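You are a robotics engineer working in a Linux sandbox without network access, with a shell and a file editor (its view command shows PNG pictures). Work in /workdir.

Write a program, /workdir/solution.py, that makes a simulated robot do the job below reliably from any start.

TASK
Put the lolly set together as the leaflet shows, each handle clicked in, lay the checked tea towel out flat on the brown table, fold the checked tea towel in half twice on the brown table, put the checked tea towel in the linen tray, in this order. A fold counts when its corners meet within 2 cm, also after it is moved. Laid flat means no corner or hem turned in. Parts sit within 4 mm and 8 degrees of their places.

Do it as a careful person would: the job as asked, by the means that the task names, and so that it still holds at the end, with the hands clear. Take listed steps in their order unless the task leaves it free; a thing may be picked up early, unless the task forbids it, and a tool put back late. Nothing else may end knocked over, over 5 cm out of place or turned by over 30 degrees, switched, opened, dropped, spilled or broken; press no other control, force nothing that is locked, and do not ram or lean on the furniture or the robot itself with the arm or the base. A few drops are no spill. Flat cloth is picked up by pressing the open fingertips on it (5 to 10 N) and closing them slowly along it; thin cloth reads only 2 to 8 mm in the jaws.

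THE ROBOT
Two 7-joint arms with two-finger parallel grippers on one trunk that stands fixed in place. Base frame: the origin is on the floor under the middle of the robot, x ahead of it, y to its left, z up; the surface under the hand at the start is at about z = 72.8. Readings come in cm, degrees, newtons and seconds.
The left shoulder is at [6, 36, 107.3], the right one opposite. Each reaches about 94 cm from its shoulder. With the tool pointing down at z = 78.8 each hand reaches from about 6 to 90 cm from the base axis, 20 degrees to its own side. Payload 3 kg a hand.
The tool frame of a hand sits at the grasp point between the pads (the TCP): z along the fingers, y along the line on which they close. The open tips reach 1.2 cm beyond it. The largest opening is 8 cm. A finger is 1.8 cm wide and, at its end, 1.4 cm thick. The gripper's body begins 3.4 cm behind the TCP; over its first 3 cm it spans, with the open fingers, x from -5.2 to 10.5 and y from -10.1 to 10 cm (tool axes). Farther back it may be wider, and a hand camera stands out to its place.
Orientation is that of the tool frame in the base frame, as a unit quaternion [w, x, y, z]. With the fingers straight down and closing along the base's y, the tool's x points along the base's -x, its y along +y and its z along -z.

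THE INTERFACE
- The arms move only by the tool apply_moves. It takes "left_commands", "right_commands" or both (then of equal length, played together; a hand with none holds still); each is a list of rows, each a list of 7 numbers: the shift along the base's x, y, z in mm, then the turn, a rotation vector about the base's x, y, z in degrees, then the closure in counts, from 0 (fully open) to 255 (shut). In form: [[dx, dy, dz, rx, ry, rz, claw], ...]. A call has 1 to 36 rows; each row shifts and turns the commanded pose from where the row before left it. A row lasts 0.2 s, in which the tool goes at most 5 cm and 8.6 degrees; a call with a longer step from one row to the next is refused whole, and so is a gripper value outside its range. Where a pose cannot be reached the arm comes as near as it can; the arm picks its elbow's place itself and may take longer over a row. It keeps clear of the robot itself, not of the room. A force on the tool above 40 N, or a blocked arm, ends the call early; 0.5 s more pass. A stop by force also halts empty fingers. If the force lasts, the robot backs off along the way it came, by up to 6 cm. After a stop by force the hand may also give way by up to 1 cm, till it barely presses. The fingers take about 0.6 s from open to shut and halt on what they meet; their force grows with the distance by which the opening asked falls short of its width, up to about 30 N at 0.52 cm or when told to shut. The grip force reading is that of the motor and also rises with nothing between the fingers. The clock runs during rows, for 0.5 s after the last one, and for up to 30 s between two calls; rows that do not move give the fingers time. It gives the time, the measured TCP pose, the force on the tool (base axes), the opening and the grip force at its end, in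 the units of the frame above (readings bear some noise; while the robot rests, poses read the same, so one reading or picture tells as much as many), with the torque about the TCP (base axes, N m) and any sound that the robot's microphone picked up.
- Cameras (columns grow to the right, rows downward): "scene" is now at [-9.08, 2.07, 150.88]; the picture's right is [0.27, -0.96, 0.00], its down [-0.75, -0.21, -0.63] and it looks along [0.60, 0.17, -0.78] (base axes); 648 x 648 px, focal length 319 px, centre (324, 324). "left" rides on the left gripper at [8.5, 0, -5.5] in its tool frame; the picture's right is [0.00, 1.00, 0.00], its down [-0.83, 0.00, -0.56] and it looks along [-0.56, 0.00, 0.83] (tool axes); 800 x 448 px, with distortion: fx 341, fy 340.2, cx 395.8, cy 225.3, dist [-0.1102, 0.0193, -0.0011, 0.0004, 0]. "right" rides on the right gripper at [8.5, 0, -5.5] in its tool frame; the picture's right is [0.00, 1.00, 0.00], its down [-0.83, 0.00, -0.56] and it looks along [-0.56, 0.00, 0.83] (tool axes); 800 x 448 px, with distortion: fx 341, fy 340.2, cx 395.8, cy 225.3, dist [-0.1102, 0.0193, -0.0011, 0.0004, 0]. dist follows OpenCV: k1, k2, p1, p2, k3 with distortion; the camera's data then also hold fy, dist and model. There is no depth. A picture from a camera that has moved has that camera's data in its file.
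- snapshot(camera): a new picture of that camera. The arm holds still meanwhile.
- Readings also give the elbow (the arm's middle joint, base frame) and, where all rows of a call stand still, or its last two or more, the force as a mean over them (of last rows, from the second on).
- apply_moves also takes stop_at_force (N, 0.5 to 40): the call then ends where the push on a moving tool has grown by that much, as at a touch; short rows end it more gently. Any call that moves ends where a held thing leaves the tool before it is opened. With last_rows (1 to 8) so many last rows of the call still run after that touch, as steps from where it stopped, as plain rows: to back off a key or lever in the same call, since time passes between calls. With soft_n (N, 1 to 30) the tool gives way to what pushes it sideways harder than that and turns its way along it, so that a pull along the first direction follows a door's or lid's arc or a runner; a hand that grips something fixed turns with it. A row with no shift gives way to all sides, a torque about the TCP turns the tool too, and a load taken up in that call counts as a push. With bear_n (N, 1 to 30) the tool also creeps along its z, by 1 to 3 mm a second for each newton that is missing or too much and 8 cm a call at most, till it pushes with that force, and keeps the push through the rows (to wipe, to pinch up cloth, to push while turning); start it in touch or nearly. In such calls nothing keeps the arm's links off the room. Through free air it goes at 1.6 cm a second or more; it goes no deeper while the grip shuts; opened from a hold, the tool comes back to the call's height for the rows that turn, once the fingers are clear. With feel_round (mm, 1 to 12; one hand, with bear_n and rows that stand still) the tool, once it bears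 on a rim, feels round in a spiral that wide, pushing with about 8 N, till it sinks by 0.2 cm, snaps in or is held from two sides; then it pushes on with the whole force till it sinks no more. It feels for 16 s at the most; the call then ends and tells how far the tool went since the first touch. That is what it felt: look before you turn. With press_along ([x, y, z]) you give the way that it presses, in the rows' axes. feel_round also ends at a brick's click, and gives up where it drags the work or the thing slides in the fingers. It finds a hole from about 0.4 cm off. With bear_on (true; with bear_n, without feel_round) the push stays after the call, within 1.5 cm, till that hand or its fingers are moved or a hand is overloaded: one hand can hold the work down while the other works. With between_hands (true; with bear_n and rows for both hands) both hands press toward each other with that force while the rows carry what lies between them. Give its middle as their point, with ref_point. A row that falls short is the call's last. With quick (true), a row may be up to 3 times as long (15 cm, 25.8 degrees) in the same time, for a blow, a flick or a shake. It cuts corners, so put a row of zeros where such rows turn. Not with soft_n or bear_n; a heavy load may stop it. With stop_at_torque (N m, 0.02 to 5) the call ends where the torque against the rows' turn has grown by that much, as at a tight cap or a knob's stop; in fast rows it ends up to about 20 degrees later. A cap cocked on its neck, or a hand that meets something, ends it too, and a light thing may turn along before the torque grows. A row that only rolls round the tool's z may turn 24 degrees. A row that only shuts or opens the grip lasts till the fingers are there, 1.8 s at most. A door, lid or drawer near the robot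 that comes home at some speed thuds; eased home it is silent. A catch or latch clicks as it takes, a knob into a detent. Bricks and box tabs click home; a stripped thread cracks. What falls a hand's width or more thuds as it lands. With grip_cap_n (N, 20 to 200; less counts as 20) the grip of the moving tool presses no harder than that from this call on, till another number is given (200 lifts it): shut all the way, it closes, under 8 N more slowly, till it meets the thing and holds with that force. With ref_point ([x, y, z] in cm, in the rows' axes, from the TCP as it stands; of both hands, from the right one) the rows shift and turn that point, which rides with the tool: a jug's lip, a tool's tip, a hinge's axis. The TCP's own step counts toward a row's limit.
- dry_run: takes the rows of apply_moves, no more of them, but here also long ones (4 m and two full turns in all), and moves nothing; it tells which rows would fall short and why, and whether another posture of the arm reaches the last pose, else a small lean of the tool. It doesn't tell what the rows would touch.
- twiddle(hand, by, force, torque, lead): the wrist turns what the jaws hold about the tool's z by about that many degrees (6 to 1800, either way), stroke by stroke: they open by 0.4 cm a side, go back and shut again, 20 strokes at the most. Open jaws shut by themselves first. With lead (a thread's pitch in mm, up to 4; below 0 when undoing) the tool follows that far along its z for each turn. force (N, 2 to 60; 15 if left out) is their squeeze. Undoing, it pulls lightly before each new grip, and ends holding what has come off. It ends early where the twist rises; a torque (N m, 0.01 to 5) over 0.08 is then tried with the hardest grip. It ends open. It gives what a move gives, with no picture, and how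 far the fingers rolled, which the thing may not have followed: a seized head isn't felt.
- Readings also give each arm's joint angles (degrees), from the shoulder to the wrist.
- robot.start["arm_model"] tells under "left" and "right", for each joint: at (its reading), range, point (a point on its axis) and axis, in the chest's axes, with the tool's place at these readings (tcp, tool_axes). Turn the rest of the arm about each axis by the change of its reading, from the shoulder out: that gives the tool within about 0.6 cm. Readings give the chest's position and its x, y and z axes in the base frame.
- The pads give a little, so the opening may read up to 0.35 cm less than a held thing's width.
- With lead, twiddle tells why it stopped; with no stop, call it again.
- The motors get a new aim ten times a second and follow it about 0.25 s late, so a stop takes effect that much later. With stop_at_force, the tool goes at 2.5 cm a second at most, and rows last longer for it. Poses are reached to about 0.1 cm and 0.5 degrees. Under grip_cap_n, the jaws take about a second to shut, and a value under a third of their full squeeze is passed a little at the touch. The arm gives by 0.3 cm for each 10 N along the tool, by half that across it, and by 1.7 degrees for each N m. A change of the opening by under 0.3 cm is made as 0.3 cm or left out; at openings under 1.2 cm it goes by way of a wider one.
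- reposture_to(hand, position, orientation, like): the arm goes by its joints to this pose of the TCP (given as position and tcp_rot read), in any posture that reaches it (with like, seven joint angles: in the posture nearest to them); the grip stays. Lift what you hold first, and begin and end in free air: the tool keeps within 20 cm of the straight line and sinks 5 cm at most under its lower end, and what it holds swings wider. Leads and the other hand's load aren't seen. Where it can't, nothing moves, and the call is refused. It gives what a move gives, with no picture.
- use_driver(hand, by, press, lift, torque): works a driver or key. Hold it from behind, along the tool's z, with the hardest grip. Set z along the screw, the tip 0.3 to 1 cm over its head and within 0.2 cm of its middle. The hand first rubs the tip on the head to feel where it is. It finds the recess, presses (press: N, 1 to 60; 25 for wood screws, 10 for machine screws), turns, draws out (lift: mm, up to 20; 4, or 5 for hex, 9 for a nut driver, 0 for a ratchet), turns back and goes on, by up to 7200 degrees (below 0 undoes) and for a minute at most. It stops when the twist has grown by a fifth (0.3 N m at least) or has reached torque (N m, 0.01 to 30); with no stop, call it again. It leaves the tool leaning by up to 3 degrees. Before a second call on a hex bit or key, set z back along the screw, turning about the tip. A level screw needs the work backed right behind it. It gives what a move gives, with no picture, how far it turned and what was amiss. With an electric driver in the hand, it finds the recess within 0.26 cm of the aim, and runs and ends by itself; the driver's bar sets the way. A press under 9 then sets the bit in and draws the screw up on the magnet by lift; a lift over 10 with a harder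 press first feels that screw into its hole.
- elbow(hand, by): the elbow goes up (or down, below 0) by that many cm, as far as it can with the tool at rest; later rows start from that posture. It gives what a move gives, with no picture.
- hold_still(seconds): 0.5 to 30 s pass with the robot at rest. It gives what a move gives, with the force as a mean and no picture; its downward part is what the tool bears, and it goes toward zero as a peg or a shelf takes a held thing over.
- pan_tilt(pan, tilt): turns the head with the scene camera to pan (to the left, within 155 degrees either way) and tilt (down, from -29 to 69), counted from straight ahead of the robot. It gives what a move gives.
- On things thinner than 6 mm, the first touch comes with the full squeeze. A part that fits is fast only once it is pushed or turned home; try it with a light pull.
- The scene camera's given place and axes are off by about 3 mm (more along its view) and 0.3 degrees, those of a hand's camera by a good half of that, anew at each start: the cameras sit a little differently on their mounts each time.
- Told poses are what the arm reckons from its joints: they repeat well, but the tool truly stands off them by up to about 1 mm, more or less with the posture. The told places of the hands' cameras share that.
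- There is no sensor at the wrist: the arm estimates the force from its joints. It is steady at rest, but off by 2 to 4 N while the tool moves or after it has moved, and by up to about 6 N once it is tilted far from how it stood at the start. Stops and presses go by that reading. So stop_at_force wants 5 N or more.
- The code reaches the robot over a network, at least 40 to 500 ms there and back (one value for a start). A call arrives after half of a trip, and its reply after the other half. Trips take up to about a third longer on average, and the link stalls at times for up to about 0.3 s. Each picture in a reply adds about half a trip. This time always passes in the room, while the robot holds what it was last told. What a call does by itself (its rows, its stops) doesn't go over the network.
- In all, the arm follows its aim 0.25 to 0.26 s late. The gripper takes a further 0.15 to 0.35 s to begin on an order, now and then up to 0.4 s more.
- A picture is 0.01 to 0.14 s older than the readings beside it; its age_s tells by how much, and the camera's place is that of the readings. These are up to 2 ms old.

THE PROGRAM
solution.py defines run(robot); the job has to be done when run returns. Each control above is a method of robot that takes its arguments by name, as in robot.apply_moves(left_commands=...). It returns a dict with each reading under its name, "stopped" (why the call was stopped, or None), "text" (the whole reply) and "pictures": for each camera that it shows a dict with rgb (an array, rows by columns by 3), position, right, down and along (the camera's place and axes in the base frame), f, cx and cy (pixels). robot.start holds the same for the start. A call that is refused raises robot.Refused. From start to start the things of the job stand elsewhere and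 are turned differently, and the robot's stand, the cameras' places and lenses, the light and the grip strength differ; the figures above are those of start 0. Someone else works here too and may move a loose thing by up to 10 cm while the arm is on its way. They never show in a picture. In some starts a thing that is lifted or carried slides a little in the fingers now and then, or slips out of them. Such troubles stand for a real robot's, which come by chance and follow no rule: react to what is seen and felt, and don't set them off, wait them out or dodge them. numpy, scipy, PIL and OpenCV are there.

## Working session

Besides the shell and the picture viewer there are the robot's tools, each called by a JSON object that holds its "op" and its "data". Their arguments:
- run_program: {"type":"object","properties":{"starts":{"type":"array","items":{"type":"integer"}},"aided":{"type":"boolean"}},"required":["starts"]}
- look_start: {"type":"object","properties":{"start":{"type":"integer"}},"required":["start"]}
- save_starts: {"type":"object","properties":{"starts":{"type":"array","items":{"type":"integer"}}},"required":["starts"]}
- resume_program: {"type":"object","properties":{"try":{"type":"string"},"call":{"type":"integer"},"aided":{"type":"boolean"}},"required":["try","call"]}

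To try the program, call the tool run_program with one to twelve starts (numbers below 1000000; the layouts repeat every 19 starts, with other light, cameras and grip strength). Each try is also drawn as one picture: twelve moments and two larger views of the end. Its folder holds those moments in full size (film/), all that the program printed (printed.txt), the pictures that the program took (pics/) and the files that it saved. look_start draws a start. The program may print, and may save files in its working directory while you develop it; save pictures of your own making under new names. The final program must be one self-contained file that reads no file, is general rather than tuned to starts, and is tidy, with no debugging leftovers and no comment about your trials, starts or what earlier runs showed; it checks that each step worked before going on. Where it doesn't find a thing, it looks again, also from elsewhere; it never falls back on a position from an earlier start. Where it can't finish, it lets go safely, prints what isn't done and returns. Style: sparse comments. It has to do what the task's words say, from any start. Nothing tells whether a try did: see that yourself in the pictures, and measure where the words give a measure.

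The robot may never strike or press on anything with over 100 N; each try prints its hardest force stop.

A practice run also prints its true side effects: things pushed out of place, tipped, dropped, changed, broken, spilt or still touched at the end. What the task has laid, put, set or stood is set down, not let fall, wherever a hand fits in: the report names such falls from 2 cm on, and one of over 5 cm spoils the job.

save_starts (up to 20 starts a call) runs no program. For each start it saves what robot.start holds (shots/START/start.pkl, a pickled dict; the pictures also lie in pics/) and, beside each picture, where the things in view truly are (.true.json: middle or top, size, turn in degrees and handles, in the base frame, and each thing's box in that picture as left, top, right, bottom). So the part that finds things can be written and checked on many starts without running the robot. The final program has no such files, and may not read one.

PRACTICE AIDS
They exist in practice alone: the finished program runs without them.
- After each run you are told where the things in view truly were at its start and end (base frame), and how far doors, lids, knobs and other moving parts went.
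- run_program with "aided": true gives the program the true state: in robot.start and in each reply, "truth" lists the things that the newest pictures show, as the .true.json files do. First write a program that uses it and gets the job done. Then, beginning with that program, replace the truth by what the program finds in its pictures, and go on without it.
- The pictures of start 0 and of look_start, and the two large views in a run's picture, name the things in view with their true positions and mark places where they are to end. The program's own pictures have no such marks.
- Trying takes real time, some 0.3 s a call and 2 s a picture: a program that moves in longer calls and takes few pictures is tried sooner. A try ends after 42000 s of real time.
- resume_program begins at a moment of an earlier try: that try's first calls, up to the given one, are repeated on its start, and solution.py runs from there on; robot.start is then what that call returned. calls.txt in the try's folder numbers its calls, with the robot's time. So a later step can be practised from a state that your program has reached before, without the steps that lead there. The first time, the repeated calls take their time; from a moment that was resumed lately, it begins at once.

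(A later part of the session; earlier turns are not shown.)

```bash
cd /workdir && cat src/34_fold.py src/35_rim.py src/36_stow.py src/90_run.py src/01_dev.py src/95_dev.py
```

```text
class Folding(Towel):
    """Folds by lifting the towel at both ends of its middle line and laying it down to one side."""

    ROLL_ROOM = 20

    def crease(self, place, half, *stops):
        """Ways for hands that hold a crease along the y of a place."""
        return {h: [(apply(place, [ahead, SIDE[h] * half, height]), -SIDE[h] * place[:3, 1]) for ahead, height in stops] for h in HANDS}

    def awkward(self, place, half, *aheads):
        """A rough cost of holding a crease ahead of a place: arms stretched, cramped or passing over the other hand."""
        tips, lacks = {h: apply(place, [(ahead, SIDE[h] * half, 0) for ahead in aheads]) for h in HANDS}, []
        for hand, arm in self.rig.arms.items():
            out, across = (tips[hand] - arm.shoulder) * [1, 1, 0], tips[OTHER[hand]] - tips[hand]
            aside = -SIDE[hand] * np.cross(unit(out), across)[:, 2]
            lacks += [(norm(out) - 76) / 8, (38 - norm(out)) / 10, ((out * across).sum(1) < 0) * (19 - aside) / 5]
        return (np.maximum(lacks, 0) ** 2).sum(0).max()

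    def strain(self, ways, plan):
        """How awkward it is for the arms to follow their ways from given stances."""
        try:
            return np.mean([cost for cost, _ in self.track(ways, plan)])
        except Failure:
            return np.inf

    def stroke_off(self, way, stroke, width):
        """Opens the jaws on the move, so that the rear fingers lay the pinched ridges flat."""
        rows = {hand: [] for hand in HANDS}
        for share, hand in itertools.product((0.25, 0.5, 0.75, 1, 1, 1), HANDS):
            self.rig.asked[hand] = share * width
            rows[hand].append(self.rig.row(hand, stroke / 12 * way))
        self.rig.send(rows)
        left, right = map(self.tips, HANDS)
        with contextlib.suppress(Failure):
            self.carry(self.crease(midway(left, right), norm(left - right) / 2, (stroke / 2, 1)), speed=1.0, smooth=1, settle=0)
        self.held.clear()
        self.rig.move_both({hand: shifted(backed(self.rig.pose(hand), 3), 3 * Z) for hand in HANDS}, speed=1.0)

    def half_places(self):
        """Places for the first crease, best first: the towel has to slide from there to the rim."""
        room, options = self.room, []
        things, lane = cKDTree(room.obstacles()[:, :2]), LANE.skin[LANE.skin[:, 2] < 0.1]
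        for ahead, left, turn in itertools.product((3, 7), range(-4, 36, 2), range(-90, 91, 15)):
            place = room.rim @ frame(left * Y, rot(Z, turn)) @ frame(-HALF.mean(0))
            place = shifted(place, (ahead - room.rim_distance(apply(place, HALF)).min()) * room.rim[:3, 0])
            side = self.near_end(apply(place, HALF))[0]
            free = [things.query(apply(blend(side, room.rim, share), lane)[:, :2])[0].min() for share in (0, 0.25, 0.5, 0.75)]
            cost = self.awkward(place, 16.5, -24, 0) + self.awkward(side, 10.5, 4) + norm(np.divide(gap(side, room.rim), (60, 60))) ** 2
            options.append((cost + tightness(free[0] - 2, 5.0) + tightness(min(free) - 0.5, 2.0), place))
        return [option for option in sorted(options, key=lambda option: option[0])[:12] if option[0] < np.inf]

    def near_end(self, corners):
        """The end of the folded towel that faces the rim, and the hand on the side of its hems."""
        ends = (midway(*corners[[2, 1]]), "left"), (midway(*corners[[0, 3]]), "right")
        return min(ends, key=lambda end: gap(end[0], self.room.rim)[1])

    def lifting(self, start, top, half, height):
        shares = ((0, 0.25), (0.33, 0.65), (0.67, 0.9), (1, 1))
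        return joined(*(self.crease(blend(start, top, across), half, (0, up * height)) for across, up in shares))

    def fold_once(self, corners):
        """Returns the corners of the folded towel, those of the crease first."""
        places, options = self.half_places(), []
        for grips in self.middle_grips(corners, 6.5, 1.3):
            cost, plan = self.pinch_plan(grips)
            start, half = midway(grips["left"][0], grips["right"][0]), norm(grips["left"][0] - grips["right"][0]) / 2
            for rank, place in places if plan else ():
                lift = self.lifting(start, place @ frame(-(1.15 * HALF_DROP + 4) * X), half, HALF_DROP + 4)
                lay = self.crease(place, half, (-17, HALF_DROP / 2 + 3.3), (-3, 2.5), (0, 1))
                options.append((cost + rank + self.strain(joined(lift, lay, self.crease(place, half, (6.5, 2))), plan), grips, lift, lay, place))
        log("fold options", np.array([o[0] for o in options]), np.array([p[0] for p in places])[[0, -1]])  #D
        cost, *choice = min(options, key=lambda option: option[0], default=[np.inf])
        if cost == np.inf:
            raise Failure("the arms cannot fold the towel where it lies")
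        grips, lift, lay, place = choice
        log("place", apply(inverse(self.site), place[:3, 3])[:2], round(bearing(place[:3, 0]) - bearing(self.site[:3, 0])))  #D
        # The lower layer comes out a little short when the crease rolls over.
        ahead = np.cross(grips["right"][1], Z)
        self.pinch({hand: (spot - FOLD_BIAS * ahead, *rest) for hand, (spot, *rest) in grips.items()})
        self.carry(lift, speed=2.0, smooth=3)
        self.rig.rest(2.0)
        errs(self, "up 1")  #D
        self.carry(lay, speed=2.0, smooth=3)
        self.stroke_off(place[:3, 0], 6.0, 6.0)
        return apply(place, HALF)

    def check_half(self, corners):
        corners, lacks = self.measure(corners, 0.4)
        errs(self, "FOLD1", None)  #D
        if np.abs(sides_of(corners) - [SHORT, LONG / 2] * 2).max() > 2.5:
            raise Failure("the first fold is askew")
        return corners


def midway(left, right):
    """The level frame in the middle between two points, with its y toward the first."""
    return frame((left + right) / 2, rot(Z, bearing(left - right) - 90))


def joined(*ways):
    return {hand: [stop for way in ways for stop in way[hand]] for hand in HANDS}


class Rim(Towel):
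    """Takes all layers of the folded towel by their faces where one side of it sticks out over the table's rim.

    A side is a frame in the middle of that side, with its x into the cloth. A stop tells how far ahead of a side
    and how high the near fingertips are, how far the tools lean and, optionally, how wide the jaws are.
    """

    OVERHANG, SPAN, BITE = 2.5, 10.5, 3.6
    IN_TRAY = frame(-8.0 * X)
    hems = "left"
    TRAY_STOPS = (12, 22, 35), (14.5, 16.3, 35), (12, 12.3, 35), (5.5, 4.2, 22), (BITE, 1.9, 22)

    @property
    def rim(self):
        return self.room.rim

    def abreast(self, side, ahead, height, lean=0.0, width=0.0, span=SPAN):
        return {h: backed(side @ frame((ahead, SIDE[h] * span, height), rot(Y, -lean)) @ down(width / 2 * X, -90 * SIDE[h]), TIP)
                for h in HANDS}

    def follow(self, side, *stops, **options):
        tools = [self.abreast(side, *stop) for stop in stops]
        stopped = self.rig.move_both({h: [t[h] for t in tools] for h in HANDS}, **options)
        self.check_holds()
        self.room.check(stopped, tools[-1])

    def work_jaws(self, side, first, last, rows):
        """Goes evenly from one stop to the next, opening included; the jaws are told a row ahead, as they begin late."""
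        stops = np.linspace(first, last, rows + 1)
        tools = [self.abreast(side, *stop) for stop in [*stops, last]]
        self.room.check(self.rig.play({h: [t[h] for t in tools] for h in HANDS}, [*stops[1:, 3], last[3], last[3]]), tools[-1])

    def feel(self):
        room, rig, site = self.room, self.rig, self.room.rim_site()
        seen = max((site @ frame(left * Y) for left in range(-12, 7)), key=room.elbow_room)
        rig.asked.update(left=0.0, right=0.0)
        room.travel(self.abreast(seen, 0, 10))
        self.follow(seen, (-3.5, 2), speed=1.0)
        for hand in HANDS:
            if rig.probe(hand, self.abreast(seen, -3.5, -1.2)[hand], 0.4, 7) \
                    or not rig.probe(hand, self.abreast(seen, 2, -1.2)[hand], 0.3, 6):
                raise Failure("the table's rim is not where it was seen")
        log("felt", *(apply(inverse(seen), self.tips(h))[0] + 1.42 for h in HANDS), site[:3, 3])  #D
        felt = midway(*(at_height(self.tips(h), room.z) for h in HANDS)) @ frame(1.42 * X)
        room.rim = felt @ frame((inverse(felt) @ site)[1, 3] * Y)
        self.follow(felt, (-2.2, -1), (-2.2, 2), (0, 10), speed=1.5)

    def draw_out(self, side):
        """Slides the towel under the fingertips until that side of it overhangs."""
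        rig, depth = self.rig, self.OVERHANG + 2.1
        rig.asked.update(left=0.0, right=0.0)
        self.room.travel(self.abreast(side, depth, 10))
        side = self.side_below(side)
        self.follow(side, (depth, 2), speed=0.8)
        for hand, tool in self.abreast(side, depth, -0.6).items():
            rig.probe(hand, tool, 0.16, 6)
        way = [blend(side, self.rim @ frame(-self.OVERHANG * X), share) @ inverse(side) for share in np.linspace(0, 1, 7)[1:]]
        stopped = rig.move_both({h: [motion @ rig.pose(h) for motion in way] for h in HANDS},
                                speed=0.8, turn=3.0, settle=2, bear_n=4, press_along=[0, 0, -1])
        self.room.check(stopped, {})
        self.follow(self.rim, (2.1, 6), speed=1.5)
        errs(self, "at rim", "left")  #D

    def clears_plate(self, *stop):
        bodies = [Thing(GRIPPER, tool) for tool in self.abreast(self.rim, *stop).values()]
        return Thing(PLATE, np.eye(4)).distance(skin_of(bodies)).min() > 0.45

    def scoop(self):
        """Slips the near fingers under the overhang from the sides, lifts it with the backs of their pads and shuts the jaws on it."""
        rig = self.rig
        lean, dip = next((s for s in SCOOPS if self.clears_plate(-0.45, -s[1], s[0], OPEN, 15.5)), SCOOPS[-1])
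        last = next((angle for angle in (lean, lean - 6) if self.clears_plate(-0.3, 0.4, angle)), 15)
        last = PAR.get("last", last)  #D
        rig.asked.update(left=OPEN, right=OPEN)
        # Leaning high up takes the wrists round their straight posture.
        self.room.travel(self.abreast(self.rim, 12, 25, 10))
        self.follow(self.rim, (10, 22, lean, OPEN), (4, 8, lean, OPEN), (-0.45, 3, lean, OPEN, 15.5), speed=1.5, turn=4.0)
        self.follow(self.rim, (-0.45, -dip, lean, OPEN, 15.5), speed=0.6, settle=2)
        self.follow(self.rim, (-0.45, -dip, lean, OPEN), speed=0.6, settle=2)
        errs(self, f"under {lean} {last}", "left"); rig.look("right")  #D
        self.follow(self.rim, (-0.3, 0.4, lean, OPEN), speed=0.3)
        self.work_jaws(self.rim, (-0.3, 0.4, lean, OPEN), (-0.3, 0.4, last, 0), 12)
        self.held = dict.fromkeys(HANDS, 0)
        errs(self, "shut", "left"); rig.look("right")  #D
        self.follow(self.rim, (5, 6, max(last, 25)), (14, 21, max(last, 25)), speed=1.5, smooth=3)

    def let_go(self, side, height, lean):
        """Lays the held side down and draws the near fingers out from under it."""
        self.follow(side, (self.BITE, height, lean), speed=0.8, smooth=2)
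        errs(self, "down", "left")  #D
        self.held.clear()
        self.work_jaws(side, (self.BITE, height, lean, 0), (self.BITE - 0.5, height, lean, 4), 6)
        self.follow(side, (0, height, lean, 4), (-0.6, height + 2, lean, 4), (1, height + 10, 10, 4), speed=0.7)
        errs(self, "let go", None)  #D

    def check_packet(self, side, floor=0.0):
        """A layer that sticks out makes the folded towel longer or wider than a quarter."""
        hems = [apply(inverse(side), Outline(self.room, self.rig.look(hand), floor + 0.5).hems) for hand in HANDS]
        lengths = np.array([np.ptp(points[SIDE[hand] * points[:, 1] > 7, 0]) for hand, points in zip(HANDS, hems)])
        width = hems[0][:, 1].max() - hems[1][:, 1].min()
        errs(self, f"PACKET {lengths} {width:.1f} |", None)  #D
        if np.abs(lengths - SHORT / 2).max() > 2 or abs(width - LONG / 2) > 2:
            raise Failure("the second fold is askew")

    def side_below(self, guess, outward=0.0):
        """The side whose corners the hands' cameras see under them, measured from the towel's own corners."""
        corners = {}
        for hand in HANDS:
            outline, ahead, across = Outline(self.room, self.rig.look(hand)), guess[:3, 0], -SIDE[hand] * guess[:3, 1]
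            tip = outline.corner_like(guess[:3, 3] - LONG / 4 * across, unit(ahead + across), 5.0).tip
            corners[hand] = tip - sum(outline.reach(tip, way) * way for way in (ahead, across))
        errs(self, f"below {np.ravel(apply(inverse(self.site), [*corners.values()])[:, :2])} |", None)  #D
        if abs(norm(corners["left"] - corners["right"]) - LONG / 2) > 2.5:
            raise Failure("a side of the folded towel does not lie straight")
        return frame(corners[self.hems], midway(*corners.values())[:3, :3]) @ frame((outward - LONG / 4) * SIDE[self.hems] * Y)

    def fold_again(self, side, hems):
        """Hangs the towel from one end, draws its lower half onto the table and lays the upper half back over it."""
        self.hems = hems
        self.draw_out(side)
        self.scoop()
        self.follow(self.rim, (10, SHORT), (-4, SHORT), speed=2.0, turn=4.0, smooth=3)
        self.rig.rest(2.0)
        self.follow(self.rim, (-4, SHORT - 7), speed=1.5, smooth=2)
        self.follow(self.rim, (27.5, 15.3, 20), speed=2.0, smooth=4)
        self.follow(self.rim, (20.5, 15, 25), (14.5, 10.5, 25), speed=1.4, smooth=4)
        side = self.side_below(self.rim @ frame(3.5 * X), 0.3)
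        self.follow(side, (7.5, 7.6, 25), (5.5, 4.5, 25), speed=0.8, smooth=2)
        side = self.side_below(side, 0.3)
        self.let_go(side, 1.6, 25)
        self.check_packet(side)
        return side

    def berth(self):
        """The nearest place for the tray at which both hands reach into it; its x runs across the tray."""
        room, now, options = self.room, self.room.tray.pose, []
        things = room.obstacles(room.tray)
        taken = np.vstack([things[things[:, 2] < room.z + 1], apply(self.rim, PACKET.skin - self.OVERHANG * X)])
        kept = np.vstack([taken, apply(self.rim, PACKET.skin * [0.6, 1.25, 1] - 3 * X)])
        for ahead, left, turn in itertools.product(range(12, 40, 2), range(-4, 44, 2), range(-30, 41, 10)):
            place = self.rim @ frame((ahead, left, 0), rot(Z, turn))
            pose = min((place @ frame(R=rot(Z, quarter)) for quarter in (90, -90)), key=lambda p: gap(p, now)[1])
            overhang = max(-room.rim_distance(apply(pose, TRAY.corners)).min(), 0)
            if overhang < 3 and clearance([Thing(TRAY, pose)], kept) > 2.5 \
                    and clearance([Thing(TRAY, blend(now, pose, share)) for share in (0.25, 0.5, 0.75)], taken) > 1.5:
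                options.append(((sum(gap(pose, now)) + abs(turn)) / 100 + (overhang / 3) ** 2, place))
        tools = [[self.abreast(place @ self.IN_TRAY, *stop) for stop in self.TRAY_STOPS] for _, place in options]
        costs, joints = np.array([cost for cost, _ in options]), {}
        for hand, arm in self.rig.arms.items() if options else ():
            angles, slack = arm.solve([[stop[hand] for stop in stops] for stops in tools])
            joints[hand], slack = angles.reshape(len(tools), -1, 7), slack.reshape(len(tools), -1).min(1)
            costs += np.where(slack < 4, np.inf, np.maximum(20 - slack, 0) / 15)
        for k in np.argsort(costs)[:np.isfinite(costs).sum()]:
            if all(clearance(hand_parts(stop["left"], 1.6) + hand_parts(stop["right"], 1.6), things) > 2
                   and room.room_between({h: joints[h][k, n] for h in HANDS}) > 2 for n, stop in enumerate(tools[k])):
                log("berth", costs[k], apply(inverse(self.rim), options[k][1][:3, 3])[:2], round(gap(options[k][1], self.rim)[1]))  #D
                return options[k][1]
        raise Failure("there is no place for the tray within both arms' reach")

    def lay_in(self, berth):
        tray = min((self.room.tray.pose @ frame(R=rot(Z, quarter)) for quarter in (90, -90)), key=lambda place: gap(place, berth)[1])
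        self.scoop()
        side, (over, inside, *along, last) = tray @ self.IN_TRAY, self.TRAY_STOPS
        self.follow(blend(self.rim, side, 0.5), over, speed=2.0, turn=4.0, smooth=2)
        self.follow(side, over, speed=2.0, turn=4.0, smooth=3)
        self.rig.rest(2.0)
        self.follow(side, inside, speed=0.8, smooth=2, settle=4)
        errs(self, "inside", "left")  #D
        self.follow(side, *along, speed=1.5, smooth=3)
        self.let_go(side, *last[1:])
        self.check_packet(side, TRAY_FLOOR)


SCOOPS = (40, 3.0), (35, 2.7), (30, 2.4), (26, 2.1), (22, 2.0)


# ---------------------------------------------------------------- the tray

def locate_tray(room):
    room.park()
    for turn in (0, -15, 15):
        room.rig.turn_head(turn + (40 if room.tray is None else bearing(room.tray.pose[:3, 3])), 50)
        tray = find_tray(room.rig.look("scene"), room.table, room.tray)
        if tray:
            room.tray = Thing(TRAY_WALLS, tray.pose)
            log("tray", tray.pose[:3, 3], bearing(tray.pose[:3, 0]), [(t.get("centre"), t.get("yaw")) for t in room.rig.robot.truth if "tray" in t["name"]])  #D
            return tray.pose
    raise Failure("the tray is not to be seen")


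def slide_tray(room, goal):
    """Takes a wall of the tray with the left hand and slides the tray to the goal."""
    rig, arm = room.rig, room.rig.arms["left"]
    for _ in range(4):
        now = room.tray.pose
        goal = min((goal @ frame(R=rot(Z, half)) for half in (0, 180)), key=lambda p: gap(p, now)[1])
        if gap(now, goal)[0] < 1.5 and gap(now, goal)[1] < 5:
            return
        way, options = [blend(now, goal, share) for share in np.linspace(0, 1, 9)], []
        walls = (0, 15.2), (90, 11.2), (180, 15.2), (270, 11.2)
        for (turn, reach), along, flip, lean in itertools.product(walls, (0, 5, -5), (90, -90), (0, 15, -15)):
            hold = down(rot(Z, turn) @ [reach, along, 3.2], turn + flip, lean)
            joints, slack = arm.solve([pose @ hold for pose in way])
            if slack.min() > 4 and np.abs(np.diff(joints, axis=0)).max() < 45:
                options.append((reach / 4 + abs(along) / 5 + abs(lean) / 15 + max(25 - slack.min(), 0) / 5, hold, joints[0]))
        if not options:
            raise Failure("the tray is out of reach")
        _, hold, joints = min(options, key=lambda option: option[0])
        rig.asked["left"] = 3.2
        room.travel({"left": shifted(now @ hold, 5 * Z)}, {"left": joints})
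        if not rig.probe("left", now @ hold, 0.5, 8) and rig.grip("left", 0.0, wait=2, grip_cap_n=200) > 0.15:
            log("wall", hold[:3, 3], rig.opening("left"), rig.state["left_finger_force"])  #D
            rig.move("left", [pose @ hold for pose in way[1:]], speed=1.2, turn=3.5, smooth=3)
            log("slid", rig.force("left"), rig.opening("left"), rig.state["stopped"])  #D
            room.tray.pose = rig.pose("left") @ inverse(hold)
        rig.grip("left", 3.2, wait=2)
        room.go({"left": room.raised(rig.pose("left"), 8)}, speed=2.0)
        locate_tray(room)
    raise Failure("the tray does not go where it should")


# ---------------------------------------------------------------- the job

def put_towel_away(room):
    home, rim = locate_tray(room), Rim(room)
    room.rig.grip(HANDS, 0.0, grip_cap_n=200)
    rim.feel()
    for _ in range(PAR.get("tries", 3)):
        corners = Spreading(room).spread()
        folding = Folding(room)
        try:
            side = rim.fold_again(*folding.near_end(folding.check_half(folding.fold_once(corners))))
            rim.draw_out(side)
            room.park()
            berth = rim.berth()
            errs(rim, "FOLD2")  #D
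            slide_tray(room, berth @ frame(R=rot(Z, 90)))
            rim.lay_in(berth)
            return
        except Failure as trouble:
            true(folding, f"TROUBLE {trouble}")  #D
            folding.put_down()
            rim.put_down()
        finally:
            room.park()
            errs(rim, "TRAY")  #D
            slide_tray(room, home)
            errs(rim, "END")  #D
    raise Failure("the towel is not neatly folded in the tray")


def run(robot):
    robot = Spy(robot)  #D
    room = Room(Rig(robot))
    room.go({h: shifted(room.rig.pose(h), [-4, 0, 10]) for h in HANDS})
    room.park()
    room.calibrate_cameras()
    room.find_furniture()
    try:
        Assembly(room).run()
        room.park()
        dump(room, f'room{CALLS[0]}.pkl'); log("ASSEMBLED")  #D
        put_towel_away(room)
    except Failure as trouble:
        print("Not done:", trouble)
    room.park()
import time, pickle  #D
np.set_printoptions(precision=2, suppress=True, linewidth=220)  #D
T0, CALLS, LOGFILE = time.time(), [0, 0.0], [None]  #D
def log(*a):  #D
    print(f"[{CALLS[0]} {CALLS[1]:.0f}s {time.time() - T0:.0f}r]", *(np.round(x, 2) if isinstance(x, float) or isinstance(x, tuple) and all(isinstance(y, float) for y in x) else x for x in a), file=LOGFILE[0], flush=True)  #D
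PICS, LIMIT, PAR = [0], [3300], dict(spreads=2, tries=1)  #D
def note(kind, **k):  #D
    pickle.dump(dict(k, kind=kind, pic=PICS[0], call=CALLS[0]), open("notes.pkl", "ab"))  #D
def extra(rig):  #D
    return " | ".join(l for l in rig.state["text"].split("\n") if not l.startswith(("left_", "right_", "chest", "head", "clock")) and "joints allow" not in l)  #D
class Spy:  #D
    def __init__(self, robot):  #D
        self.robot, self.start, self.Refused, self.truth = robot, robot.start, robot.Refused, []  #D
        LOGFILE[0] = open("log.txt", "w")  #D
    def __getattr__(self, name):  #D
        def call(**k):  #D
            CALLS[0] += 1  #D
            if time.time() - T0 > LIMIT[0]: raise TimeoutError  #D
            r = getattr(self.robot, name)(**k)  #D
            CALLS[1] = r.get("clock", CALLS[1]) or CALLS[1]  #D
            if name == "snapshot":  #D
                PICS[0] += 1  #D
                self.truth = r.get("truth") or []  #D
            return r  #D
        return call  #D
def dump(room, name, **more):  #D
    t = lambda x: None if x is None else (x.shape.name, x.pose)  #D
    pickle.dump(dict({k: t(getattr(room, k)) for k in ("table", "tray", "leaflet", "stand", "block")}, loose=[t(x) for x in room.loose], seated={k: t(x) for k, x in room.seated.items()}, heap=room.heap, errors=room.rig.mount_errors, mounts=room.rig.mounts, start={k: v for k, v in room.rig.robot.start.items() if k not in ('pictures', 'text', 'truth')}, **more), open(name, "wb"))  #D
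def tell(rig, text, camera=None):  #D
    camera and rig.look(camera)  #D
    t = [t for t in rig.robot.truth if t["name"] == "checked tea towel"]  #D
    log(text, *(("| true", " ".join("%.1f,%.1f,%.1f" % tuple(c) for c in t[0]["own_corners"]), t[0]["lies_open"]) if t else ()))  #D
    return np.array(t[0]["own_corners"]) if t else None  #D
def true(S, tag, cam="scene"):  #D
    cam and S.rig.look(cam); t = [t for t in S.rig.robot.truth if t["name"] == "checked tea towel"]  #D
    c = np.array(t[0]["own_corners"]) if t else np.zeros((0, 3))  #D
    log(tag, " ".join("%.1f,%.1f,%.1f" % tuple(p) for p in apply(inverse(S.site), c)), t and t[0]["lies_open"], "tcp", *(np.round(apply(inverse(S.site), backed(S.rig.pose(h), -TIP)[:3, 3]), 1) for h in HANDS if h in S.held))  #D
    return np.array([at_height(p, S.room.z) for p in c])  #D
def errs(S, tag, cam="scene"):  #D
    cam and S.rig.look(cam); t = [t for t in S.rig.robot.truth if t["name"] == "checked tea towel"]  #D
    if not t: return log(tag, "unseen", [S.rig.opening(h) for h in HANDS])  #D
    c = apply(inverse(S.site), np.array(t[0]["own_corners"]))  #D
    near = ["%d%d:%.1f(%.1f,%.1f,%.1f)" % (i, j, norm(c[i] - c[j]), *(c[j] - c[i])) for i, j in itertools.combinations(range(4), 2) if norm(c[i] - c[j]) < 9]  #D
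    log(tag, " ".join("%.1f,%.1f,%.1f" % tuple(p) for p in c), *(near if len(near) < 3 else ["max %.1f" % norm(c[:, None] - c).max()]), [S.rig.opening(h) for h in HANDS])  #D


_run = run  #D
def run(robot):  #D
    import traceback  #D
    try: _run(robot)  #D
    except Exception as e: log(traceback.format_exc()); print("EXC", repr(e)[:80])  #D
```

```bash
cd /workdir && cat src/05_rig.py src/30_cloth.py; cat dev/ll.sh; cat dev/v4.py; cat dev/w9.py
```

```text
class Rig:
    """The robot, driven by absolute poses."""

    def __init__(self, robot):
        self.robot = robot
        self.state = robot.start
        self.arms = {h: Arm(robot.start, h) for h in HANDS}
        self.asked = {h: OPEN for h in HANDS}
        self.mounts = {h: inverse(self.pose(h)) @ self.shoot(h).told for h in HANDS}
        self.mount_errors = {h: np.eye(4) for h in HANDS}

    def pose(self, hand):
        return read_pose(self.state, hand)

    def place(self, hand):
        return np.array(self.state[hand + "_position"], float)

    def opening(self, hand):
        return float(self.state[hand + "_gripper_width"])

    def force(self, hand):
        return np.array(self.state[hand + "_wrist_force"], float)

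    def heard(self, *sounds):
        return any(line.startswith("heard") and sound in line for line in self.state["text"].splitlines() for sound in sounds)

    def joints(self, hand):
        return np.array(self.state[hand + "_joint angles"], float)

    def shoot(self, camera):
        return Picture(self.robot.snapshot(camera=camera)["pictures"][camera], camera)

    def look(self, camera):
        picture = self.shoot(camera)
        if camera in HANDS:
            picture.tool, picture.opening = picture.told @ inverse(self.mounts[camera]), self.opening(camera)
            picture.pose = picture.told @ self.mount_errors[camera]
        return picture

    def row(self, hand, shift=(0, 0, 0), turn=(0, 0, 0)):
        claw = float(np.clip(255 * (1 - self.asked[hand] / OPEN), 0, 255))
        return [*(10.0 * float(s) for s in shift), *map(float, turn), claw]

    def send(self, rows, **options):
        self.state = self.robot.apply_moves(**{h + "_commands": r for h, r in rows.items()}, **options)
        return self.state["stopped"]

    def play(self, tracks, widths=None, **options):
        """Runs through one pose a row for each hand, and one opening if given; returns why it stopped early, or None."""
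        count = len(next(iter(tracks.values())))
        for first in range(0, count, 36):
            rows = {}
            for hand, track in tracks.items():
                now, rows[hand] = self.pose(hand), []
                for k, goal in enumerate(track[first:first + 36], first):
                    shift, turn = goal[:3, 3] - now[:3, 3], rotvec(goal[:3, :3] @ now[:3, :3].T)
                    share = 1 / max(1, norm(shift) / 4.95, norm(turn) / 8.55)
                    self.asked[hand] = widths[k] if widths else self.asked[hand]
                    rows[hand].append(self.row(hand, shift * share, turn * share))
                    now = blend(now, goal, share)
            stopped = self.send(rows, **options)
            if stopped:
                return stopped
        return None

    def move_both(self, goals, speed=4.0, turn=8.0, settle=1, smooth=1, **options):
        """Straight moves through each hand's list of poses, in step with each other, averaged over `smooth` rows."""
        ways = {h: [self.pose(h)] + (g if isinstance(g, list) else [g]) for h, g in goals.items()}
        tracks = {h: [] for h in ways}
        for leg in range(len(next(iter(ways.values()))) - 1):
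            spans = np.array([gap(way[leg], way[leg + 1]) for way in ways.values()])
            count = max(1, int(np.ceil((spans / [speed, turn]).max())))
            for hand, way in ways.items():
                tracks[hand] += [blend(way[leg], way[leg + 1], (k + 1) / count) for k in range(count)]
        for hand, way in ways.items():
            track = np.array(way[:1] * (smooth - 1) + tracks[hand] + way[-1:] * (settle + smooth - 1))
            tracks[hand] = [frame(track[k - smooth:k, :3, 3].mean(0), track[k - 1, :3, :3]) for k in range(smooth, len(track) + 1)]
        return self.play(tracks, **options)

    def move(self, hand, goal, **options):
        return self.move_both({hand: goal}, **options)

    def probe(self, hand, goal, speed, force):
        """Moves toward the goal until something stops the hand twice at one place; tells whether it did."""
        for _ in range(6):
            before = self.place(hand)
            if not self.move(hand, goal, speed=speed, stop_at_force=force):
                return False
            if norm(self.place(hand) - before) < 0.15:
                break
            speed = min(speed, 0.16)
        return True

    def swing(self, ways, speed):
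        """Follows each hand's poses, slowly where it sinks near the table, and ends in the posture of its last joints."""
        steps = np.array([[(*gap(a, b), (a[2, 3] - b[2, 3]) * (b[2, 3] < TABLE_HEIGHT + 16)) for a, b in zip(poses, poses[1:])]
                          for poses, _ in ways.values()])
        rows = np.concatenate([[0], np.cumsum((steps / [speed, 8.2, 1.5]).max((0, 2)) + 1e-6)])
        marks = np.interp(np.linspace(0, rows[-1], int(rows[-1]) + 2)[1:-1], rows, np.arange(len(rows)))
        stopped = self.play({h: [blend(*poses[int(m):int(m) + 2], m % 1) for m in marks] + [poses[-1]] * 2
                             for h, (poses, _) in ways.items()})
        for hand, (poses, joints) in ways.items():
            drift = np.diff(self.arms[hand].balls([self.joints(hand), joints[-1]]), axis=0)[0]
            if not stopped and (norm(drift).max() > 9 or not self.is_at(hand, poses[-1])):
                if self.place(hand)[2] > TABLE_HEIGHT + 20:
                    self.reposture(hand, poses[-1], joints[-1])
                elif drift[3, 2] > 1:
                    self.state = self.robot.elbow(hand=hand, by=float(drift[3, 2]))
                    log("  elbow", hand, drift[3], np.diff(self.arms[hand].balls([self.joints(hand), joints[-1]]), axis=0)[0][3], gap(self.pose(hand), poses[-1]))  #D
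        return stopped

    def is_at(self, hand, goal, within=0.5):
        shift, turn = gap(self.pose(hand), goal)
        return shift < within and turn < 6 * within

    def reposture(self, hand, goal, joints):
        x, y, z, w = Rotation.from_matrix(goal[:3, :3]).as_quat().tolist()
        try:
            self.state = self.robot.reposture_to(hand=hand, position=goal[:3, 3].tolist(),
                                                 orientation=[w, x, y, z], like=joints.tolist())
        except self.robot.Refused:
            if not self.is_at(hand, goal):
                raise Failure(f"the {hand} arm finds no way to its goal") from None

    def grip(self, hands, width, wait=1, **options):
        hands = [hands] if isinstance(hands, str) else list(hands)
        for hand in hands:
            self.asked[hand] = width
        self.send({h: [self.row(h)] * (1 + wait) for h in hands}, **options)
        return self.opening(hands[0])

    def rest(self, seconds=0.5):
        self.state = self.robot.hold_still(seconds=seconds)

    def turn_head(self, pan, tilt):
        self.state = self.robot.pan_tilt(pan=float(pan), tilt=float(tilt))


# ---------------------------------------------------------------- seeing the towel

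def sides_of(corners):
    return norm(np.roll(corners, -1, 0) - corners)


def inwards_of(corners):
    return unit(unit(np.roll(corners, 1, 0) - corners) + unit(np.roll(corners, -1, 0) - corners))


class Corner:
    def __init__(self, tip, inward, angle):
        self.tip, self.inward, self.angle = tip, inward, angle


class Outline:
    """The towel's rim as a picture shows it on the table, anticlockwise in even steps."""

    STEP = 0.25

    def __init__(self, room, picture, height=0.2):
        self.plan = plan = Plan(room.table.pose, (-1, 66), (-62, 62), 0.2)
        points = plan.points + height * Z
        pixels = picture.project(points)
        seen = picture.inside(pixels, 2) & (picture.depth(points) > 0)
        seen &= sample(room.hidden(picture).astype(np.uint8), pixels, cv2.INTER_NEAREST) == 0
        stripes = sample(colour_map(picture, "check"), pixels)
        cloth = morph(seen & (np.maximum(sample(colour_map(picture, "cloth"), pixels), stripes) > 0.5), cv2.MORPH_OPEN, 1)
        self.mask = ndimage.binary_fill_holes(largest(cloth, stripes + 0.01))
        self.area = float(self.mask.sum() * plan.cell ** 2)
        if self.area < 2 or self.area > 60 and stripes[self.mask].mean() < 0.02:
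            raise Failure("the towel is not to be seen")
        self.shade = np.log(sample(picture.rgb[..., 0], pixels) + 8.0, dtype=np.float32)
        self.hems = plan.points[self.mask & morph(morph(seen & ~cloth, cv2.MORPH_OPEN, 5), cv2.MORPH_DILATE, 1)]
        rim = cv2.findContours(self.mask.astype(np.uint8), cv2.RETR_EXTERNAL, cv2.CHAIN_APPROX_NONE)[0][0][::-1, 0]
        rim = ndimage.gaussian_filter1d(rim.astype(float), 1.0, axis=0, mode="wrap")
        way = np.concatenate([[0], np.cumsum(norm(np.diff(rim, axis=0)))]) * plan.cell
        rim = np.column_stack([np.interp(np.arange(0, way[-1], self.STEP), way, c) for c in rim.T])
        self.points = plan.place(rim)
        self.sure = sample(ndimage.binary_erosion(seen, iterations=3).astype(np.uint8), rim, cv2.INTER_NEAREST) > 0

    def covers(self, points):
        return sample(self.mask.astype(np.uint8), self.plan.cells(points), cv2.INTER_NEAREST) > 0

    def corners(self, blunt=130):
        """The tips of the rim, with the way into the cloth and the angle between the edges."""
        reach = int(5 / self.STEP)
        ahead, behind = (unit(sum(np.roll(self.points, -side * k, 0) - self.points for k in range(2, reach, 2)))
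                         for side in (1, -1))
        angles = np.degrees(np.arctan2(np.cross(ahead, behind)[:, 2], (ahead * behind).sum(1))) % 360
        tips = (angles == ndimage.minimum_filter1d(angles, reach, mode="wrap")) & (angles < blunt)
        tips &= ndimage.minimum_filter1d(self.sure, reach + 1, mode="wrap")
        return [Corner(self.points[k], rot(Z, angles[k] / 2) @ ahead[k], angles[k]) for k in np.flatnonzero(tips)]

    def weave(self, spot, radius):
        """The direction of the stripes round a spot, as a bearing between -45 and 45."""
        near = (norm(self.plan.points - spot) < radius) & morph(self.mask, cv2.MORPH_ERODE, 3)
        offsets, turns = self.plan.points[near] - spot, np.arange(0, 180, 3)
        if len(offsets) < 100:
            raise Failure("the towel does not lie where it was drawn")
        shades = (self.shade[near] - self.shade[near].mean()) * np.cos(norm(offsets) / radius * np.pi / 2)
        phases = 2j * np.pi * offsets @ np.array([heading(turn) for turn in turns]).T
        strength = np.max([np.abs(shades @ np.exp(phases / period)) for period in (3.2, 3.6, 4.0, 4.4)], axis=0)
        return np.degrees(np.angle(strength ** 4 @ np.exp(4j * np.radians(turns)))) / 4

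    def sheet(self):
        """Frame and size of the least rectangle round the towel."""
        middle, turn, length, width = rectangle(self.points)
        return frame(middle, rot(Z, wrap(turn - 90, 180))), length, width

    def corner_like(self, tip, inward, within):
        """The corner that best matches the expected one."""
        near = [c for c in self.corners(150) if norm(c.tip - tip) < within and angle_between(c.inward, inward) < 75]
        if not near:
            raise Failure("a corner of the towel is not where it should be")
        return min(near, key=lambda c: (c.tip - tip) @ inward + 0.5 * norm(c.tip - tip) + max(c.angle - 95, 0) / 15)

    def square(self, tip, inward):
        """Where the hems of a corner meet when they are drawn straight on, whatever becomes of the tip itself."""
        local = (self.hems - tip) @ np.column_stack([inward, np.cross(Z, inward), Z])
        local = local[(np.abs(norm(local) - 8.5) < 4) & (local[:, 0] > 0)]
        sides, fits = [local[side * local[:, 1] > 1] for side in (1, -1)], []
        if min(map(len, sides)) < 8:
            return tip
        for turn in range(-24, 25, 2):
            normals = np.array([heading(turn - 45), heading(turn + 45)])
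            offsets = [np.median(side @ normal) for side, normal in zip(sides, normals)]
            misfit = sum(np.minimum(np.abs(s @ n - o), 0.5).mean() for s, n, o in zip(sides, normals, offsets))
            fits.append((misfit, (np.array(offsets) - 0.1) @ normals))
        misfit, meeting = min(fits, key=lambda f: f[0])
        return tip + rot(Z, bearing(inward)) @ meeting * (norm(meeting) < 3.5)

    def reach(self, tip, inward):
        """How far the cloth sticks out beyond a point near one of its corners."""
        return float(np.max((tip - self.hems[norm(self.hems - tip) < 4]) @ inward, initial=-4))

    def span(self, corner, depth):
        """Middle and width of the cloth across a corner, as far in as fingers at that depth reach."""
        across, steps = np.cross(Z, corner.inward), np.arange(-4, 4.01, 0.2)
        lines = corner.tip + np.linspace(0, depth + 0.9, 8)[:, None, None] * corner.inward + steps[:, None] * across
        covered = np.append(steps[self.covers(lines).any(0)], 0.0)
        return corner.tip + depth * corner.inward + across * (covered.min() + covered.max()) / 2, np.ptp(covered)


#!/bin/bash
# ll.sh n [pattern]: logs of the last n tries
cd /workdir; date +%T; for r in $(ls runs | tail -$1); do echo "== $r"; grep -E "${2:-.}" runs/$r/log.txt | grep -v "stops so far" | cut -c1-${3:-200}; done
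# v4.py cols size pattern run[:i,j].. : the last picture taken at or before each matching log line
from v3 import *
def numbered(r):
    calls=[l for l in open(rundir(r+'*')+'/calls.txt') if 'snapshot' in l]
    fs=sorted(glob.glob(rundir(r+'*')+'/pics/*.png'),key=lambda f:int(os.path.basename(f).split('_')[0])); fs=[f for f in fs if not os.path.basename(f).startswith('000')]
    ns=[int(l.split()[0]) for l in calls][-len(fs):]; kinds=[l.split()[-1] for l in open(rundir(r+'*')+'/calls.txt')]
    off=max([i for i in range(len(kinds)) if kinds[i:i+3]==['snapshot','snapshot','hold_still']],default=0) if os.path.exists(rundir(r+'*')+'/room0.pkl') else 0
    return {n-off:f for n,f in zip(ns,fs)}
if __name__=='__main__':
  ims=[]; W=int(sys.argv[2])
  for r in sys.argv[4:]:
    r,*sel=r.split(':'); room=load_room(r+'*'); num=numbered(r)
    L=[l for l in open(rundir(r+'*')+'/log.txt') if re.search(sys.argv[3],l)]
    if sel and sel[0]: L=L[slice(*map(int,sel[0].split('-')))] if '-' in sel[0][1:] else [L[int(i)] for i in sel[0].split(',') if int(i)<len(L)]
    for l in L:
        n=int(l[1:].split()[0]); p=load(num[max(k for k in num if k<=n)])
        if p.camera=='scene':
            m=colour_map(p,'check')>.5; m=largest(morph(m,cv2.MORPH_CLOSE,5)); P=p.on_plane(np.argwhere(m)[:,::-1],np.array([0,0,room.z]),Z); c=(P.min(0)+P.max(0))/2
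            im=top(p,c,64,48,k=W/64,z=room.z+.2,yaw=bearing(room.table.pose[:3,0])) if np.ptp(P,axis=0).max()<75 else around(p,c,260,195,W/260).im
        else:
            box=[int(v) for v in sel[1].split(',')] if len(sel)>1 else (100,0,597,448); im=View(p,box,W/box[2]).im
        cv2.putText(im,os.path.basename(rundir(r+'*'))[9:]+' c%d '%n+l.split('] ',1)[1][:22],(4,14),0,.45,(0,255,255)); ims.append(im)
  tile(ims,int(sys.argv[1]))
from v4 import *
ims=[]
for a in sys.argv[3:]:
    r,cs=a.split(':'); num=numbered(r)
    for c in cs.split(','):
        k=max(k for k in num if k<=int(c)); p=load(num[k]); W=int(sys.argv[2])
        im=View(p,(100,0,597,448) if p.camera!='scene' else (0,80,648,486),W/(597 if p.camera!='scene' else 648)).im; cv2.putText(im,f'{r[9:]} c{k}',(4,14),0,.45,(0,255,255)); ims.append(im)
tile(ims,int(sys.argv[1]))
```

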